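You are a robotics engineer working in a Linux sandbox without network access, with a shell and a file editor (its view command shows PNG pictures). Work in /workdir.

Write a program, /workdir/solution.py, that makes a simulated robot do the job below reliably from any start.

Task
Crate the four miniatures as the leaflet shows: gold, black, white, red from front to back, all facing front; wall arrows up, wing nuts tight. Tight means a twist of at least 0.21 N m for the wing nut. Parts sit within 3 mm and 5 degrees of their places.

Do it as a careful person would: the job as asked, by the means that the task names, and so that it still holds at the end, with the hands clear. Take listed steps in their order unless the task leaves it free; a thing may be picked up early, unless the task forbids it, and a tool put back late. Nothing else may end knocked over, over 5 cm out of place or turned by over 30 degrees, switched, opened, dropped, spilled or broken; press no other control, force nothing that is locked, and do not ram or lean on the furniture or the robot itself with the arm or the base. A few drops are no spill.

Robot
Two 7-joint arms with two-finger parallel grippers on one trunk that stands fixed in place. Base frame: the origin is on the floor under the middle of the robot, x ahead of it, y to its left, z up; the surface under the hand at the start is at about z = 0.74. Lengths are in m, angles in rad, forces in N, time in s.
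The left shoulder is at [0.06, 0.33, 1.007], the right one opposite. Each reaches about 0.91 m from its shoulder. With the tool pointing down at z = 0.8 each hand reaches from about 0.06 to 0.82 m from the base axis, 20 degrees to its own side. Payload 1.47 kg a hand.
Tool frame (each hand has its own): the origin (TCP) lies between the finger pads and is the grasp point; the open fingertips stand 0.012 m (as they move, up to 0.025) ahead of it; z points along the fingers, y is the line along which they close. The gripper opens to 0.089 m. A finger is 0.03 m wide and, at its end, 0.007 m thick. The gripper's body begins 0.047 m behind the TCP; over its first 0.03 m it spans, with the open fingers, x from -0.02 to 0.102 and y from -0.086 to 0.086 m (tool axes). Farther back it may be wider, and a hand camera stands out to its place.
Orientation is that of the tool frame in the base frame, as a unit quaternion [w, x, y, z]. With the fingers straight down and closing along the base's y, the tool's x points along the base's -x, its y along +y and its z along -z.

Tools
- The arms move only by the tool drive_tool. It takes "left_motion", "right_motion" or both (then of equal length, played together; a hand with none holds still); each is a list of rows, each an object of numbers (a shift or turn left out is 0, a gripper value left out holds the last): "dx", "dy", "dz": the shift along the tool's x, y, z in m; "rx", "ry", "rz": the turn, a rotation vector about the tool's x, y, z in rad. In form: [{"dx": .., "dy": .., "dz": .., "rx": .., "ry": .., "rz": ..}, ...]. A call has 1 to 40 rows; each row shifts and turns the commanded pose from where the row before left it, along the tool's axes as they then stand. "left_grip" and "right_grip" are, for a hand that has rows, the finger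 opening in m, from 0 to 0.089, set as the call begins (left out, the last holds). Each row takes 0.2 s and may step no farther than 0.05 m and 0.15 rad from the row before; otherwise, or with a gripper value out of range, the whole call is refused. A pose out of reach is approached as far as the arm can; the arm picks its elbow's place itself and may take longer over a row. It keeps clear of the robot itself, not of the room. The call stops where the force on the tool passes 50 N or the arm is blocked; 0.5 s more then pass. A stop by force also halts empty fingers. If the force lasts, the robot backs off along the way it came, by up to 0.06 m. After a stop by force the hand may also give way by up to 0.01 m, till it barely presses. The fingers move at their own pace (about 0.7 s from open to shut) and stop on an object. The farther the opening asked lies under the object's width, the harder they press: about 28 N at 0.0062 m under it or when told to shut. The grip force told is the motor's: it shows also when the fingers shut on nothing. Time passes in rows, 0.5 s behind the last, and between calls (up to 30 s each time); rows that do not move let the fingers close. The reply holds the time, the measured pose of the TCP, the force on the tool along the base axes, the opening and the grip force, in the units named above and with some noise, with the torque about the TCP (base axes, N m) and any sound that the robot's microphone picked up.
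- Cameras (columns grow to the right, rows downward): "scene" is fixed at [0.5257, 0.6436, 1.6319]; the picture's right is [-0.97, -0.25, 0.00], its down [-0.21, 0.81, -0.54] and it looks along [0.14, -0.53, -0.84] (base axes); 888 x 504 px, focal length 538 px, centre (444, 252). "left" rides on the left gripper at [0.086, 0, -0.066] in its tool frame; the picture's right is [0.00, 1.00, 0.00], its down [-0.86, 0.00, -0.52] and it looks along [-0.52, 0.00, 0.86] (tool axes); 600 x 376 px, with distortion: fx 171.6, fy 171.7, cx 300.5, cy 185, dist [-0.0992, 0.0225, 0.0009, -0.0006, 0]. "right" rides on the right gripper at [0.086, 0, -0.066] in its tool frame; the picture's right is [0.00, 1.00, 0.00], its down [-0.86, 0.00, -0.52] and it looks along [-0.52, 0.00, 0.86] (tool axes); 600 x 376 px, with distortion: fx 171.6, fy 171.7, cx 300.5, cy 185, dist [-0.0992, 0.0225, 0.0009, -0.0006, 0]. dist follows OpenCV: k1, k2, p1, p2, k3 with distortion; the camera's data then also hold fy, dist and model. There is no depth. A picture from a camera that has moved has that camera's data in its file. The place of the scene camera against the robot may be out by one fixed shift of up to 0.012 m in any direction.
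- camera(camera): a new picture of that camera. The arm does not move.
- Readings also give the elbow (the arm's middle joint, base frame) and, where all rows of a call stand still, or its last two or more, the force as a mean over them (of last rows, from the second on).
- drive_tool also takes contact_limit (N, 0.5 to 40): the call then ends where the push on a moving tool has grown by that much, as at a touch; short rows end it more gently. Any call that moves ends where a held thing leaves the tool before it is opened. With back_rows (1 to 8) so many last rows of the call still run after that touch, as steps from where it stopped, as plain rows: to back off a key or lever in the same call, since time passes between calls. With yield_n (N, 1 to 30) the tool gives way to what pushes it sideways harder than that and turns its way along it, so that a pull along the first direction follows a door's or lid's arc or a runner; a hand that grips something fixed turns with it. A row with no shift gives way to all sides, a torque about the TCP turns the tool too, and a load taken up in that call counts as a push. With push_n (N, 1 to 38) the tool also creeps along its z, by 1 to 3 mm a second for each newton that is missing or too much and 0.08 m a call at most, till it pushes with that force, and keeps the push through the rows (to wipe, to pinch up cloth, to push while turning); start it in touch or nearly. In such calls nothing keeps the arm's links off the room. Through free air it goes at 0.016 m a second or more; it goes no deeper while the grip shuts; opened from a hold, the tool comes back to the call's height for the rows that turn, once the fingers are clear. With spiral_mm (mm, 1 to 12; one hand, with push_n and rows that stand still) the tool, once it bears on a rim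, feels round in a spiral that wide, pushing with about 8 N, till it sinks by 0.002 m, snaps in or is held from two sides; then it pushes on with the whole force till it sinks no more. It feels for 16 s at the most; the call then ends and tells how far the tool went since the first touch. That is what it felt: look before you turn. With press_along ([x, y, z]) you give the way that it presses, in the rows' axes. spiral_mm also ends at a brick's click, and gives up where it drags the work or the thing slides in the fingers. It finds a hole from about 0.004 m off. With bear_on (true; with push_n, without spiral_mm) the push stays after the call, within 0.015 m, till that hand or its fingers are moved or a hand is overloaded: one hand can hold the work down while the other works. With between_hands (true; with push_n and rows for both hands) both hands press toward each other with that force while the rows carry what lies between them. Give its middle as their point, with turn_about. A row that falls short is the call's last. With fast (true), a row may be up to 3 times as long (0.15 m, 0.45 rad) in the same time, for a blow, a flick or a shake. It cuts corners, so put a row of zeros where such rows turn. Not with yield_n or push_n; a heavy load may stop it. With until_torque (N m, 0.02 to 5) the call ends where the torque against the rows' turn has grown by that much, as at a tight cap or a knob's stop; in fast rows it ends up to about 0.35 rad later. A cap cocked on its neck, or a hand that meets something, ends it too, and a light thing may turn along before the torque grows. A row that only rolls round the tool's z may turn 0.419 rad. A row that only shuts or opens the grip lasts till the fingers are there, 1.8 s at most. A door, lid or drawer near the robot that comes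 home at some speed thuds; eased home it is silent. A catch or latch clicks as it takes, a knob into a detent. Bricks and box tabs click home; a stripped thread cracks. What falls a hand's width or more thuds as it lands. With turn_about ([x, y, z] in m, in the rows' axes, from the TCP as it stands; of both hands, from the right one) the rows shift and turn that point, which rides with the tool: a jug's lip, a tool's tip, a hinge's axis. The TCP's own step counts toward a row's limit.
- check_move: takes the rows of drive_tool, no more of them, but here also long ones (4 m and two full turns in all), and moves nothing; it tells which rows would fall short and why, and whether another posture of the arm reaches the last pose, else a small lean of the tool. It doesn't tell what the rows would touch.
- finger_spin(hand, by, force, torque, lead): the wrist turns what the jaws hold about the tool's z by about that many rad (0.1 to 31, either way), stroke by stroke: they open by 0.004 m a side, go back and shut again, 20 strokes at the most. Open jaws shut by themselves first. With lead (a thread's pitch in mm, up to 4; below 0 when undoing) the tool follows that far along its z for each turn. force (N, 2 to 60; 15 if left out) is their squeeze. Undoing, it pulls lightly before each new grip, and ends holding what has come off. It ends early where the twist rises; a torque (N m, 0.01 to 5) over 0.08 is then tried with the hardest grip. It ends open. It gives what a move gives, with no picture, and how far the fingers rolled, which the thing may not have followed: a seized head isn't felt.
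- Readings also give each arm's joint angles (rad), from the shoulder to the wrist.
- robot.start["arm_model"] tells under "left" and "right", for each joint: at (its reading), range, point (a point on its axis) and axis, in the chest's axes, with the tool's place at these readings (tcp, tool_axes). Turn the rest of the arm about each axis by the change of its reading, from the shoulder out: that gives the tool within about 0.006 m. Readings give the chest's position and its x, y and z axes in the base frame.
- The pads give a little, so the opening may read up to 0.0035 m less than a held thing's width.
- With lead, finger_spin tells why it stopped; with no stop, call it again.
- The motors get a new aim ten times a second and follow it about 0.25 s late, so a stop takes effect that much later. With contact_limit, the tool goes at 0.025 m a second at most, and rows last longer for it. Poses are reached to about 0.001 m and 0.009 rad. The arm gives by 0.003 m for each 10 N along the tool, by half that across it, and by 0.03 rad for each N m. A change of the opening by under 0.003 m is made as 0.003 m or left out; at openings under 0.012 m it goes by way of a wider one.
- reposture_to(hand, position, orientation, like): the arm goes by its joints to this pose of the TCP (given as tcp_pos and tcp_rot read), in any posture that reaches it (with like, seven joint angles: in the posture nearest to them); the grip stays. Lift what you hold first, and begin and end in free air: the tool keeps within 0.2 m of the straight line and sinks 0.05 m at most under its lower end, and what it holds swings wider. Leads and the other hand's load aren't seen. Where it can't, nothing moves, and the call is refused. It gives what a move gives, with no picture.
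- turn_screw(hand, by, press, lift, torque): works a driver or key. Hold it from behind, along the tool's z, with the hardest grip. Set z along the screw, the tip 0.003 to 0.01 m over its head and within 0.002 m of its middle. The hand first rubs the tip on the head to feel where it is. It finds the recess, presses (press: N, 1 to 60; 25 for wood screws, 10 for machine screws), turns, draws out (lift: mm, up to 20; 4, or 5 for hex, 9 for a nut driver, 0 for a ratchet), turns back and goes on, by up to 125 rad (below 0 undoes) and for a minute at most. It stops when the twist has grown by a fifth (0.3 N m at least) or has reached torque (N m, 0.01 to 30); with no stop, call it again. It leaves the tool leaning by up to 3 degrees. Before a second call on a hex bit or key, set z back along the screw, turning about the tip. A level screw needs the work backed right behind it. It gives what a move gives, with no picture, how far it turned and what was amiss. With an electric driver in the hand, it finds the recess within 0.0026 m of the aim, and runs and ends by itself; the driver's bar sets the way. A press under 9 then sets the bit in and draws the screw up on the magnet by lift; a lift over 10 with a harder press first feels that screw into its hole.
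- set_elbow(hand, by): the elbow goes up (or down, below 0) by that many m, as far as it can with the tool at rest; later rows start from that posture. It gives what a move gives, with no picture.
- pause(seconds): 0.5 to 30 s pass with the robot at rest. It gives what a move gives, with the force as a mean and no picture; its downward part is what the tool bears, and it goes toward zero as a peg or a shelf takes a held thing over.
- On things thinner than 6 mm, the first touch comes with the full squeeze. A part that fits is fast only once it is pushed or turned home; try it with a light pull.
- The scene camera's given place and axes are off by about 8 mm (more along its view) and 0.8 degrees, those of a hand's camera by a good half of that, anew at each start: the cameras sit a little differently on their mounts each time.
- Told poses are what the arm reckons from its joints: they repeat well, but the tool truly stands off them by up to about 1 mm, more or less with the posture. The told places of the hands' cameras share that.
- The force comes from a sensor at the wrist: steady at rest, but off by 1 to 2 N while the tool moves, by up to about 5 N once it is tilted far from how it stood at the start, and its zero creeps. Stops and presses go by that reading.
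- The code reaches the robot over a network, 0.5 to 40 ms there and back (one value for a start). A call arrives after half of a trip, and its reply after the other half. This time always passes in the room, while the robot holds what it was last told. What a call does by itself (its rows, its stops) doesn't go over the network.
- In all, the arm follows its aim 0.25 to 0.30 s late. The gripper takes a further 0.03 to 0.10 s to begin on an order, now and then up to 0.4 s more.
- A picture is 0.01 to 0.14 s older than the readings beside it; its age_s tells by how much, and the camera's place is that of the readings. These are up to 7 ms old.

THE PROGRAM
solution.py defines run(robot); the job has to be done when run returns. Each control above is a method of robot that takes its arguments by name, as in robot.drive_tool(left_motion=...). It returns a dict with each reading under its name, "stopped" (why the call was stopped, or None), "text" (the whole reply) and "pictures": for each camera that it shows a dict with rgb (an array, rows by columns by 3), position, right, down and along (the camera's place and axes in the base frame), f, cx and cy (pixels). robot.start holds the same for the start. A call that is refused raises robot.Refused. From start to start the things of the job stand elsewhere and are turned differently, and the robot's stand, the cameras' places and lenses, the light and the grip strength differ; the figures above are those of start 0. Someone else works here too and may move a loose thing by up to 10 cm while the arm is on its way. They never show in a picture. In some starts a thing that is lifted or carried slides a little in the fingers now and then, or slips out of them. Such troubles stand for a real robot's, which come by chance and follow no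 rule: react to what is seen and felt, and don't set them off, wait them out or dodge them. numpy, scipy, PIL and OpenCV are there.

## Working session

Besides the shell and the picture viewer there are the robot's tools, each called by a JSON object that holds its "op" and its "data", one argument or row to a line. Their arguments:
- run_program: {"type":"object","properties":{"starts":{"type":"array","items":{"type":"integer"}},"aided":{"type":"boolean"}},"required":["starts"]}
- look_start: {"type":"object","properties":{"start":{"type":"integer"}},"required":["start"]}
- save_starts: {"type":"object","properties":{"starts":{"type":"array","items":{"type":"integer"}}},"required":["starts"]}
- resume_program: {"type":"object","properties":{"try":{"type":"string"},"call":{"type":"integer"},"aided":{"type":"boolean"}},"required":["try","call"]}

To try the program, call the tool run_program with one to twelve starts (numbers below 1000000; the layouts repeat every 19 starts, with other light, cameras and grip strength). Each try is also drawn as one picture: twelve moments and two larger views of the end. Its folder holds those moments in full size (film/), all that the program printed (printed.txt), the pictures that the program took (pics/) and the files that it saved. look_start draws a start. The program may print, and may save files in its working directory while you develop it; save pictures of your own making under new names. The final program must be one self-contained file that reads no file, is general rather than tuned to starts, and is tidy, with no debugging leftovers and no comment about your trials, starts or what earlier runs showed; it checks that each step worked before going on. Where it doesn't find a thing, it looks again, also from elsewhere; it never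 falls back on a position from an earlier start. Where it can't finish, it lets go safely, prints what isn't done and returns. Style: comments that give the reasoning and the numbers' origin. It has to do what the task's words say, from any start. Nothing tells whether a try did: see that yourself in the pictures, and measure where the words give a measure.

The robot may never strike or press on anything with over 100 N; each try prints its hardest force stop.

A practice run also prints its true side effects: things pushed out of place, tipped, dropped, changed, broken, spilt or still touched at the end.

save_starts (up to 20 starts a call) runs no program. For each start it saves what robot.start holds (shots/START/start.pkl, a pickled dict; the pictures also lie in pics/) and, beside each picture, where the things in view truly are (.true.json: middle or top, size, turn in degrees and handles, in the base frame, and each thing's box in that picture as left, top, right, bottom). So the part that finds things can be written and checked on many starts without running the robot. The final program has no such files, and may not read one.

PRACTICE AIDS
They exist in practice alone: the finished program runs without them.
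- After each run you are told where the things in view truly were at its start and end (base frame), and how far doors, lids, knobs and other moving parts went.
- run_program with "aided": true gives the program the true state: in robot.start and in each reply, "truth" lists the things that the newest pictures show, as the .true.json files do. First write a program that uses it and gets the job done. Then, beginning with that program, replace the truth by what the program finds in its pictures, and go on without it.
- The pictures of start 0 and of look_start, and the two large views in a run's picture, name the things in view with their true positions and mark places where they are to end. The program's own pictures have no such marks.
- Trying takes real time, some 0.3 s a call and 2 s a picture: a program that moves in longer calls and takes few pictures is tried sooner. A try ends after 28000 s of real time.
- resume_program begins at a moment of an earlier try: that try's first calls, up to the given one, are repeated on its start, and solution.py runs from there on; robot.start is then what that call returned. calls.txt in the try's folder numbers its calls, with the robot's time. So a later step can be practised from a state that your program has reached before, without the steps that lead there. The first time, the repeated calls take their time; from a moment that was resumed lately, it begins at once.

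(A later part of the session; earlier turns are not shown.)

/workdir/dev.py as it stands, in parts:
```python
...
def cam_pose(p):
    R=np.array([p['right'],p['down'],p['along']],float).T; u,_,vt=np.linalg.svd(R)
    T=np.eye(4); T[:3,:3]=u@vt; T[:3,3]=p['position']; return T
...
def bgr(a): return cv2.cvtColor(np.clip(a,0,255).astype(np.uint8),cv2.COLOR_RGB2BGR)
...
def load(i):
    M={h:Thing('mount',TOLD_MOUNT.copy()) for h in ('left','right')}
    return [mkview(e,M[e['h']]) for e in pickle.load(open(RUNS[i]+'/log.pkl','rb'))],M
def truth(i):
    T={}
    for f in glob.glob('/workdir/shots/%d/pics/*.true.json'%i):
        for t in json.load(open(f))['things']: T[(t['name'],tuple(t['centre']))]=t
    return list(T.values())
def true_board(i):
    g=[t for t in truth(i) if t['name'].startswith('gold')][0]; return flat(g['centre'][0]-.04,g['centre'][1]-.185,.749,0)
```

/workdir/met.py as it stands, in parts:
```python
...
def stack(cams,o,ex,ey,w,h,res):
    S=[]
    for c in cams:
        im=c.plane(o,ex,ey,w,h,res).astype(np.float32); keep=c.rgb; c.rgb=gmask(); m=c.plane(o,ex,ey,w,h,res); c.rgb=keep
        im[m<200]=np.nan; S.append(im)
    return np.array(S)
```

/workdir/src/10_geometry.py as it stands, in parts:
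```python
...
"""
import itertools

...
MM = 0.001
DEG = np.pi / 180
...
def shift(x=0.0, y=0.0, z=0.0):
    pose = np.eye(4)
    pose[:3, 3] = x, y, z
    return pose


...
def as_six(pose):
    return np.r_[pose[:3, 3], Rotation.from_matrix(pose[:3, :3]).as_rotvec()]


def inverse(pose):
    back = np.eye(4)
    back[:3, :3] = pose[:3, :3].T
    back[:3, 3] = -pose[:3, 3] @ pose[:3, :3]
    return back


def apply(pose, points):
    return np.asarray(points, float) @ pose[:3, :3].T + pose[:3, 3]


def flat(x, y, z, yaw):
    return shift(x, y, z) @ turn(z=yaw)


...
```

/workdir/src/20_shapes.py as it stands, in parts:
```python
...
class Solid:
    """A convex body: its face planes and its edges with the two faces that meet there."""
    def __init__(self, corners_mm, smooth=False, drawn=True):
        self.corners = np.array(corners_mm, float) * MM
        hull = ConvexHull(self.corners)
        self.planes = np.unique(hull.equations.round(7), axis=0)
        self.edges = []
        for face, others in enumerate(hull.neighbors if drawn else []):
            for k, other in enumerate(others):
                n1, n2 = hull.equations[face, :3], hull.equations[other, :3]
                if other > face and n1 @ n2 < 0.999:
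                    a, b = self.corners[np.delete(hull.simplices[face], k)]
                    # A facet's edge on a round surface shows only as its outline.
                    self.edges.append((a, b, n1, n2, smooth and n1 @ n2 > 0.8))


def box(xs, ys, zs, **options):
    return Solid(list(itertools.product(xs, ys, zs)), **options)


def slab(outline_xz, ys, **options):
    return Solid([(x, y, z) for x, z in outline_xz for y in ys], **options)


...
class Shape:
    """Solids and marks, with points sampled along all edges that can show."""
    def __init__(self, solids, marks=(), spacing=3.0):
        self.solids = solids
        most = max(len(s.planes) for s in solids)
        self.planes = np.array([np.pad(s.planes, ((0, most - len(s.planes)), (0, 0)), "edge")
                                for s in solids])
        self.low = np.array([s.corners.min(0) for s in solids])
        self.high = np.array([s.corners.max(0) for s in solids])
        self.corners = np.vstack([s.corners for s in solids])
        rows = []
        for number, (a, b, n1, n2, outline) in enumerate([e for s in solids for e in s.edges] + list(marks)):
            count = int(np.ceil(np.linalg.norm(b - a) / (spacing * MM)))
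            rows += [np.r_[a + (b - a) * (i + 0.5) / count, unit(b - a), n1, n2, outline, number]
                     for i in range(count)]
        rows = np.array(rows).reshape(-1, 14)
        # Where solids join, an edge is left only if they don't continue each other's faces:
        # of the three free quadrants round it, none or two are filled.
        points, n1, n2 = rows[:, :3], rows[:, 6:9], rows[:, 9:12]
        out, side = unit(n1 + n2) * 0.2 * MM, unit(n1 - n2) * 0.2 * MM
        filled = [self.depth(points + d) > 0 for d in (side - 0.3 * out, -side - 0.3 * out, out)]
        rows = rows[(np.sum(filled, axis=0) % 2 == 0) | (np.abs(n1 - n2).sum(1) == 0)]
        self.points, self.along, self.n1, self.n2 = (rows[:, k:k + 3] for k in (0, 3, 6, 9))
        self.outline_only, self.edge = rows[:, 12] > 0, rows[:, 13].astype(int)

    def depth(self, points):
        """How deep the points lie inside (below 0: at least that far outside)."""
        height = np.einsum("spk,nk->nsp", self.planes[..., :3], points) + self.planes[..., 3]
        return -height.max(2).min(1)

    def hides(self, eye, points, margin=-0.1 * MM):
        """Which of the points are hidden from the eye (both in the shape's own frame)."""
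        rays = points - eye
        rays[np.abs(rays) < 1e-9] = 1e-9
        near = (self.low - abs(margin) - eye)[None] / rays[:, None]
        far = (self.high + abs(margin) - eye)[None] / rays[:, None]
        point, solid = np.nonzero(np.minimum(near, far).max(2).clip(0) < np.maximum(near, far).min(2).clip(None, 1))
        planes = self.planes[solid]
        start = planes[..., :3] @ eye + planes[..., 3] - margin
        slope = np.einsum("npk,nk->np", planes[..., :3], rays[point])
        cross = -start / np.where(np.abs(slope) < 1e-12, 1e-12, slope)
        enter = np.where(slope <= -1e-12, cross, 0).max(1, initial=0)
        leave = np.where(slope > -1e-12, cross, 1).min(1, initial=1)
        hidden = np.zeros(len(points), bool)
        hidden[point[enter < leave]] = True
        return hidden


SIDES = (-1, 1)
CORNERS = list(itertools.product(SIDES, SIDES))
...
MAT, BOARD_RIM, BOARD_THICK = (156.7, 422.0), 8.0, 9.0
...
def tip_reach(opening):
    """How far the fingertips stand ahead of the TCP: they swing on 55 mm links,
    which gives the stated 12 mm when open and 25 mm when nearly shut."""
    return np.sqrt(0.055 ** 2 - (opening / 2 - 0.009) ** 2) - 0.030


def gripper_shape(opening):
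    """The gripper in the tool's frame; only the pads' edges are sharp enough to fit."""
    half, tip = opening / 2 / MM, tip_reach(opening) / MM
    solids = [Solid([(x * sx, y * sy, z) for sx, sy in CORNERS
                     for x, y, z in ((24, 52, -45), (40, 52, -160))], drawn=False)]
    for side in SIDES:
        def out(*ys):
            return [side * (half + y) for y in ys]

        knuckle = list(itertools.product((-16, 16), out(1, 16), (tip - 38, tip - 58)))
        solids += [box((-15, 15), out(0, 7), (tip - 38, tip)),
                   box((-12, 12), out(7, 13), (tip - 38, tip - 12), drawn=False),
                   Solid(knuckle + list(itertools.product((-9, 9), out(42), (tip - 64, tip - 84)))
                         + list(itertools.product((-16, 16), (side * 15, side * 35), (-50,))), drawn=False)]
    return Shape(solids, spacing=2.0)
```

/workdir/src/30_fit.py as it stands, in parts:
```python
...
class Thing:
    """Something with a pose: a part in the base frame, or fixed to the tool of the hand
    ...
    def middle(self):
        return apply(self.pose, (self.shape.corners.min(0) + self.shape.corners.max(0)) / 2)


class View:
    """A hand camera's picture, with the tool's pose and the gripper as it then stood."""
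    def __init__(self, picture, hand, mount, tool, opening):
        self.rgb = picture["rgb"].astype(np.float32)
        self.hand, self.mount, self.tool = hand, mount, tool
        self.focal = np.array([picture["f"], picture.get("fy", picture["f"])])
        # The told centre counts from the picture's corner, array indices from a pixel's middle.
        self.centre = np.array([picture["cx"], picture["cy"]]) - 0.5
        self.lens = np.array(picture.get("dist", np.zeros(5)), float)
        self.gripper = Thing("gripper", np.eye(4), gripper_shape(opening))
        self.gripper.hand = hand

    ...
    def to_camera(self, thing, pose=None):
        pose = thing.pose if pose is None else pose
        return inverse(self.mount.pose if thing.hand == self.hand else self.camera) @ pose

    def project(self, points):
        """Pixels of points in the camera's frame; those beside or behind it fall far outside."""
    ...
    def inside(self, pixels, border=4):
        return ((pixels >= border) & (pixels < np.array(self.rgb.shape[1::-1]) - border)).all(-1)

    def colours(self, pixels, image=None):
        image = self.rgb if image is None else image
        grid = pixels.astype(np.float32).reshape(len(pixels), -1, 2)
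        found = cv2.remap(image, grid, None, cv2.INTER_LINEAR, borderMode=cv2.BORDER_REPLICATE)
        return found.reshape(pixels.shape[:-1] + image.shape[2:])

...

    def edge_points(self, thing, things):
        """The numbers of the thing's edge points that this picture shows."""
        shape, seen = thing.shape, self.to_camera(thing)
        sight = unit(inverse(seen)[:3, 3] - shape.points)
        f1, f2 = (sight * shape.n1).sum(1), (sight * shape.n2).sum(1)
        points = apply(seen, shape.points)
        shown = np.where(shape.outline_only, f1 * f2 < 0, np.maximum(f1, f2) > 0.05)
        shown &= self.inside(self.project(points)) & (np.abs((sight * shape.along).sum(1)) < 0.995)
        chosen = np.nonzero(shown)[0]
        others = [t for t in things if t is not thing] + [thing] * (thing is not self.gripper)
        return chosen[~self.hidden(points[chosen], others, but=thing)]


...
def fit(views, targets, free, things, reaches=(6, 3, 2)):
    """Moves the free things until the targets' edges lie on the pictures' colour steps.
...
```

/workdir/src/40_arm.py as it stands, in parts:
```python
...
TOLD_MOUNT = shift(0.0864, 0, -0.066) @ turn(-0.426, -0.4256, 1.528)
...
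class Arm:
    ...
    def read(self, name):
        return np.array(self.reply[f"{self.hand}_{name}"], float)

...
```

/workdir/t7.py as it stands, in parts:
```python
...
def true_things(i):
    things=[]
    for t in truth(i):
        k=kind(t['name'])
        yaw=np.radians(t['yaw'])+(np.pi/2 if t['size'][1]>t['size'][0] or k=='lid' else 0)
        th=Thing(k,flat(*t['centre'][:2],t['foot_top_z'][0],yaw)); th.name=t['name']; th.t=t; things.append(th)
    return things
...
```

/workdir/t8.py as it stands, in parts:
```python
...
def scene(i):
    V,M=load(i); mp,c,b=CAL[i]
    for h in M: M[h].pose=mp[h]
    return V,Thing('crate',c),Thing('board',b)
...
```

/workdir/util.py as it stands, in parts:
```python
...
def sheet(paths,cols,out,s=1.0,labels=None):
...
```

```bash
cd /workdir
python - <<'EOF'
s=open('src/20_shapes.py').read()
s=s.replace('''        self.edges = []
        for face, others in enumerate(hull.neighbors if drawn else []):''','''        self.edges, self.drawn = [], drawn
        for face, others in enumerate(hull.neighbors):''')
s=s.replace('''                    self.edges.append((a, b, n1, n2, smooth and n1 @ n2 > 0.8))
''','''                    self.edges.append((a, b, n1, n2, smooth and n1 @ n2 > 0.8))
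        # Points along all edges, for finding collisions.
        self.skin = np.vstack([np.linspace(a, b, 2 + int(min(np.linalg.norm(b - a) / (5 * MM), 60)))
                               for a, b, *_ in self.edges[::3 if smooth else 1]])
''')
s=s.replace('''        rows = []
        for number, (a, b, n1, n2, outline) in enumerate([e for s in solids for e in s.edges] + list(marks)):''','''        self.skin = np.vstack([s.skin for s in solids])
        self.bounds = np.array([self.low.min(0), self.high.max(0)])
        edges, rows = [e for s in solids if s.drawn for e in s.edges] + list(marks), []
        for number, (a, b, n1, n2, outline) in enumerate(edges):''')
old=s[s.index("    def depth(self"):s.index("    def hides(self")]
new='''    def clearance(self, points, far=0.1):
        """At least how far each point lies outside (below 0: inside), up to far."""
        found = np.full(len(points), far)
        near = np.nonzero(np.maximum(self.bounds[0] - points, points - self.bounds[1]).max(1) < far)[0]
        apart = np.maximum(self.low - points[near, None], points[near, None] - self.high)
        point, solid = np.nonzero(apart.max(2) < far)
        planes = self.planes[solid]
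        over = (np.einsum("npk,nk->np", planes[..., :3], points[near[point]]) + planes[..., 3]).max(1, initial=-1)
        boxed = np.linalg.norm(apart[point, solid].clip(0), axis=1)
        np.minimum.at(found, near[point], np.where(boxed > 0, np.maximum(over, boxed), over))
        return found

'''
s=s.replace(old,new).replace("self.depth(points + d) > 0","self.clearance(points + d, MM) < 0")
old=s[s.index("def gripper_shape"):]
new='''@functools.lru_cache(maxsize=None)
def gripper_at(half, tip):
    solids = [Solid([(x * sx, y * sy, z) for sx, sy in CORNERS
                     for x, y, z in ((24, 52, -45), (40, 52, -160))], drawn=False),
              box((-56, -25), (-22, 22), (-120, -78), drawn=False),                  # a block on its back
              slab(((30, -125), (30, -108), (75, -76), (80, -88)), (-5, 5), drawn=False),   # the camera's stalk
              slab(((75, -72), (96, -60), (108, -81), (87, -94)), (-13, 13), drawn=False)]  # the camera
    for side in SIDES:
        def out(*ys):
            return [side * (half + y) for y in ys]

        knuckle = (list(itertools.product((-16, 16), out(1, 16), (tip - 38, tip - 58)))
                   + list(itertools.product((-9, 9), out(max(42, 54 - half)), (tip - 64, tip - 84)))
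                   + list(itertools.product((-16, 16), (side * 15, side * 35), (-50,))))
        solids += [box((-15, 15), out(0, 7), (tip - 38, tip)),
                   box((-12, 12), out(7, 13), (tip - 38, tip - 12), drawn=False),
                   Solid(knuckle, drawn=False)]
    return Shape(solids, spacing=2.0)


def gripper_shape(opening):
    """The gripper in the tool's frame; only the pads' edges are sharp enough to fit."""
    opening = round(max(opening, 0.0) * 4000) / 4000
    return gripper_at(opening / 2 / MM, tip_reach(opening) / MM)
'''
s=s.replace(old,new)
open('src/20_shapes.py','w').write(s)
s=open('src/10_geometry.py').read()
s=s.replace("import itertools","import functools\nimport itertools")
open('src/10_geometry.py','w').write(s)
s=open('src/30_fit.py').read()
s=s.replace("return apply(self.pose, (self.shape.corners.min(0) + self.shape.corners.max(0)) / 2)","return apply(self.pose, self.shape.bounds.mean(0))")
s=s.replace('''        self.gripper = Thing("gripper", np.eye(4), gripper_shape(opening))
''','''        # Without the camera's own housing, which would hide everything.
        self.gripper = Thing("gripper", np.eye(4), gripper_shape(opening, camera=False))
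''')
s=s.replace('''    def edge_points(self''','''    def outline(self, thing, pose=None, grow=0):
        """A mask of the pixels that a thing covers."""
        mask, seen = np.zeros(self.rgb.shape[:2], np.uint8), self.to_camera(thing, pose)
        for solid in thing.shape.solids:
            points = apply(seen, solid.skin)
            points = points[np.hypot(points[:, 0], points[:, 1]) < 3 * points[:, 2]]
            if len(points) > 2:
                hull = cv2.convexHull(np.int32(self.project(points) * 16))
                cv2.fillConvexPoly(mask, hull, 1, shift=4)
        return cv2.dilate(mask, np.ones((2 * grow + 1,) * 2, np.uint8)) > 0

    def edge_points(self''')
open('src/30_fit.py','w').write(s)
s=open('src/20_shapes.py').read()
s=s.replace('''def gripper_at(half, tip):
    solids = [Solid([(x * sx, y * sy, z) for sx, sy in CORNERS
                     for x, y, z in ((24, 52, -45), (40, 52, -160))], drawn=False),
              box((-56, -25), (-22, 22), (-120, -78), drawn=False),                  # a block on its back
              slab(((30, -125), (30, -108), (75, -76), (80, -88)), (-5, 5), drawn=False),   # the camera's stalk
              slab(((75, -72), (96, -60), (108, -81), (87, -94)), (-13, 13), drawn=False)]  # the camera
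''','''def gripper_at(half, tip, camera):
    solids = [Solid([(x * sx, y * sy, z) for sx, sy in CORNERS
                     for x, y, z in ((24, 52, -45), (40, 52, -160))], drawn=False)]
    if camera:      # with its stalk, and the block on the other side
        solids += [slab(((75, -72), (96, -60), (108, -81), (87, -94)), (-13, 13), drawn=False),
                   slab(((30, -125), (30, -108), (75, -76), (80, -88)), (-5, 5), drawn=False),
                   box((-56, -25), (-22, 22), (-120, -78), drawn=False)]
''').replace("def gripper_shape(opening):","def gripper_shape(opening, camera=True):").replace("tip_reach(opening) / MM)\n","tip_reach(opening) / MM, camera)\n")
open('src/20_shapes.py','w').write(s)
EOF
cat > src/50_find.py <<'EOF'


# ------------------------------------------------------------------ finding things

# A colour is told by three logarithms against the mat's colour in the same camera, which takes
# out light and colour cast: green, red over green, blue over green.  Middle and spread of each:
COLOURS = {
    "mat": ((-0.05, 0.0, 0.0), (0.35, 0.05, 0.05)),
    "bench": ((-0.05, 0.43, -0.24), (0.25, 0.06, 0.06)),
    "wood": ((0.38, 0.34, -0.17), (0.22, 0.06, 0.06)),
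    "black comb": ((-0.6, 0.21, 0.18), (0.3, 0.06, 0.06)),
    "blue comb": ((0.15, -0.19, 0.42), (0.45, 0.08, 0.09)),
    "batten": ((-0.4, 0.46, -0.03), (0.3, 0.08, 0.08)),
    "paper": ((0.7, 0.22, 0.08), (0.25, 0.06, 0.08)),
    "gold": ((0.2, 0.45, -0.8), (0.5, 0.12, 0.25)),
    "red": ((-0.4, 1.0, 0.09), (0.5, 0.3, 0.1)),
}


def features(rgb, mat):
    logs = np.log((rgb + 3) / (mat + 3)).astype(np.float32)
    return np.stack([logs[..., 1], logs[..., 0] - logs[..., 1], logs[..., 2] - logs[..., 1]], -1)


def likeness(view, *names):
    """For each pixel, how likely it has one of these colours rather than another."""
    if view.likely is None:
        seen = features(cv2.GaussianBlur(view.rgb, (0, 0), 0.7), view.mount.colour)
        scores = {name: np.exp(-0.5 * (((seen - np.float32(middle)) / np.float32(spread)) ** 2).sum(-1))
                  for name, (middle, spread) in COLOURS.items()}
        total = sum(scores.values()) + 0.003        # the rest is "none of them"
        view.likely = {name: score / total for name, score in scores.items()}
    return sum(view.likely[name] for name in names)


class Chart:
    """A level grid, in which several pictures are laid over each other."""

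    def __init__(self, frame, xs, ys, cell):
        self.frame, self.cell = frame, cell
        self.xs, self.ys = np.arange(*xs, cell), np.arange(*ys, cell)

    def place(self, row, column, height=0.0, yaw=0.0):
        return self.frame @ flat(self.xs[row], self.ys[column], height, yaw)

    def draw(self, views, images, height, known=()):
        """The images' mean at that height, and where any of them shows it.  Near views count
        most, and what the known things or the fingers cover is left out."""
        grid = np.stack(np.meshgrid(self.xs, self.ys, [height], indexing="ij"), -1)[:, :, 0]
        total, weights = 0.0, 1e-9
        for view, image in zip(views, images):
            points = apply(inverse(view.camera) @ self.frame, grid)
            pixels = view.project(points)
            covered = view.outline(view.gripper, grow=5)
            for thing in known:
                covered |= view.outline(thing, grow=1)
            weight = view.inside(pixels) * (1 - view.colours(pixels, covered.astype(np.float32)))
            weight = weight / np.linalg.norm(points, axis=-1) ** 3
            total, weights = total + weight * view.colours(pixels, image), weights + weight
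        return (total / weights).astype(np.float32), (weights > 1).astype(np.float32)

    def rectangle(self, length, width, yaw):
        """Each cell's distance outside a rectangle in the middle of a small grid."""
        half = int(np.hypot(length, width) / 2 / self.cell) + 12
        x, y = np.mgrid[-half:half + 1, -half:half + 1] * self.cell
        along, across = x * np.cos(yaw) + y * np.sin(yaw), y * np.cos(yaw) - x * np.sin(yaw)
        return np.maximum(np.abs(along) - length / 2, np.abs(across) - width / 2)

    def mean(self, values, shown, kernel, doubt=0.15):
        """The values' mean under the kernel; it shrinks where little of the kernel is shown."""
        kernel = (kernel / kernel.sum()).astype(np.float32)
        total, count = (cv2.filter2D(a, -1, kernel, borderType=cv2.BORDER_CONSTANT) for a in (values * shown, shown))
        return total / (count * (1 - doubt) + doubt)

    def peaks(self, scores, count, apart):
        """The best cells, as (score, row, column), each at least that far from the others."""
        scores, found = scores.copy(), []
        for _ in range(count):
            row, column = np.unravel_index(scores.argmax(), scores.shape)
            found.append((scores[row, column], row, column))
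            cv2.circle(scores, (int(column), int(row)), int(apart / self.cell), -9, -1)
        return found

    def rectangles(self, inner, outer, shown, size, yaws, border=8 * MM):
        """For each cell the best score, and its yaw, of a rectangle that is inner within and outer round it."""
        scores = []
        for yaw in yaws:
            outside = self.rectangle(*size, yaw)
            scores.append(self.mean(inner, shown, outside < 0)
                          + 0.6 * self.mean(outer, shown, (outside > self.cell) & (outside < self.cell + border)))
        return np.max(scores, axis=0) / 1.6, yaws[np.argmax(scores, axis=0)]


def find_board(views, height):
    """The green mat with wood round it.  Colour cast moves red over green by less than the
    0.4 that lies between the two, so this needs no reference colour."""
    chart = Chart(shift(z=height), (0.0, 1.1), (-0.9, 0.9), 5 * MM)
    redness = [np.log((v.rgb[..., 0] + 3) / (v.rgb[..., 1] + 3)) for v in views]
    green, shown = chart.draw(views, [np.float32(r < 0.06) for r in redness], 0)
    wood, _ = chart.draw(views, [np.float32(r > 0.15) for r in redness], 0)
    scores, yaws = chart.rectangles(green, wood, shown, 2 * MM * np.array(MAT), np.arange(-20, 21, 2) * DEG, 25 * MM)
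    score, row, column = chart.peaks(scores, 1, 0)[0]
    return chart.place(row, column, 0, yaws[row, column]) if score > 0.45 else None


def mat_colour(views, board):
    spots = apply(board.pose, [(x * MM, y * MM, 0) for x in range(-150, 150, 10) for y in range(-410, 410, 10)])
    seen = np.vstack([v.colours(p)[v.inside(p)] for v in views for p in [v.pixels(spots)]])
    return np.median(seen[(seen[:, 1] > 0.96 * seen[:, 0]) & (seen[:, 1] > seen[:, 2]) & (seen[:, 1] > 30)], axis=0)
EOF
sed -i 's/        self.hand, self.mount, self.tool = hand, mount, tool/        self.hand, self.mount, self.tool, self.likely = hand, mount, tool, None/' src/30_fit.py
cat > t9.py <<'EOF'
from t8 import *
ims=[]
for i in range(19):
    s=pickle.load(open('shots/%d/start.pkl'%i,'rb'))
    V=[View(s['pictures'][h],h,Thing('m',TOLD_MOUNT),cam_pose(s['pictures'][h])@inverse(TOLD_MOUNT),.089) for h in ('left','right')]
    t=time.time(); b=find_board(V,.745); print(i,None if b is None else (as_six(inverse(true_board(i))@b)*1000)[[0,1,5]],'%.1f'%(time.time()-t),end='; ')
for i in (1,5,9):
    V,crate,board=scene(i); V=[v for v in V if v.tag!='wall']
    for h in ('left','right'):
        W=[v for v in V if v.hand==h]; W[0].mount.colour=mat_colour(W,board)
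    known=[t for t in true_things(i) if t.kind in('miniature','wall')]+[crate]
    ch=Chart(board.pose,(-.3,.35),(-.65,.55),.002)
    t=time.time()
    rgb=np.stack([ch.draw(V,[v.rgb[...,k] for v in V],0,known)[0] for k in range(3)],-1)
    f=lambda n,z:ch.draw(V,[likeness(v,*n) for v in V],z,known)[0]
    a=np.stack([f(['batten'],.008),f(['wood'],.002),f(['blue comb'],.02)],-1)+f(['black comb'],.02)[...,None]*[.6,0,.6]+f(['paper'],-.009)[...,None]*.7
    bg=f(['mat','bench','wood'],0.003)
    print(time.time()-t)
    ims+=[bgr(rgb[::-1,::-1]),bgr(a[::-1,::-1]*255),bgr(np.dstack([1-bg[::-1,::-1]]*3)*255)]
sheet(ims,3,'v/a.png',1.0)
EOF
python t9.py
```

```text
0 [-267.   -740.    349.07] 0.5; 1 [ 3. -5.  0.] 0.4; 2 [-2.  0.  0.] 0.4; 3 [3. 0. 0.] 0.4; 4 [3. 5. 0.] 0.4; 5 [ -2. -10.   0.] 0.4; 6 [ 118.   -980.   -279.25] 0.4; 7 [-262.   -750.    279.25] 0.4; 8 [3. 0. 0.] 0.4; 9 [-352.   -815.     34.91] 0.4; 10 [3. 5. 0.] 0.4; 11 [ -2. -80.   0.] 0.4; 12 [-222.   -775.    349.07] 0.4; 13 [ -2.   -35.    34.91] 0.4; 14 [  -2. -510.    0.] 0.4; 15 [-232.   -750.    349.07] 0.4; 16 [-222.   -785.    349.07] 0.4; 17 [   8. -510.    0.] 0.4; 18 [-247.   -745.    349.07] 0.4; 3.351390838623047
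2.5963122844696045
3.052342414855957
```

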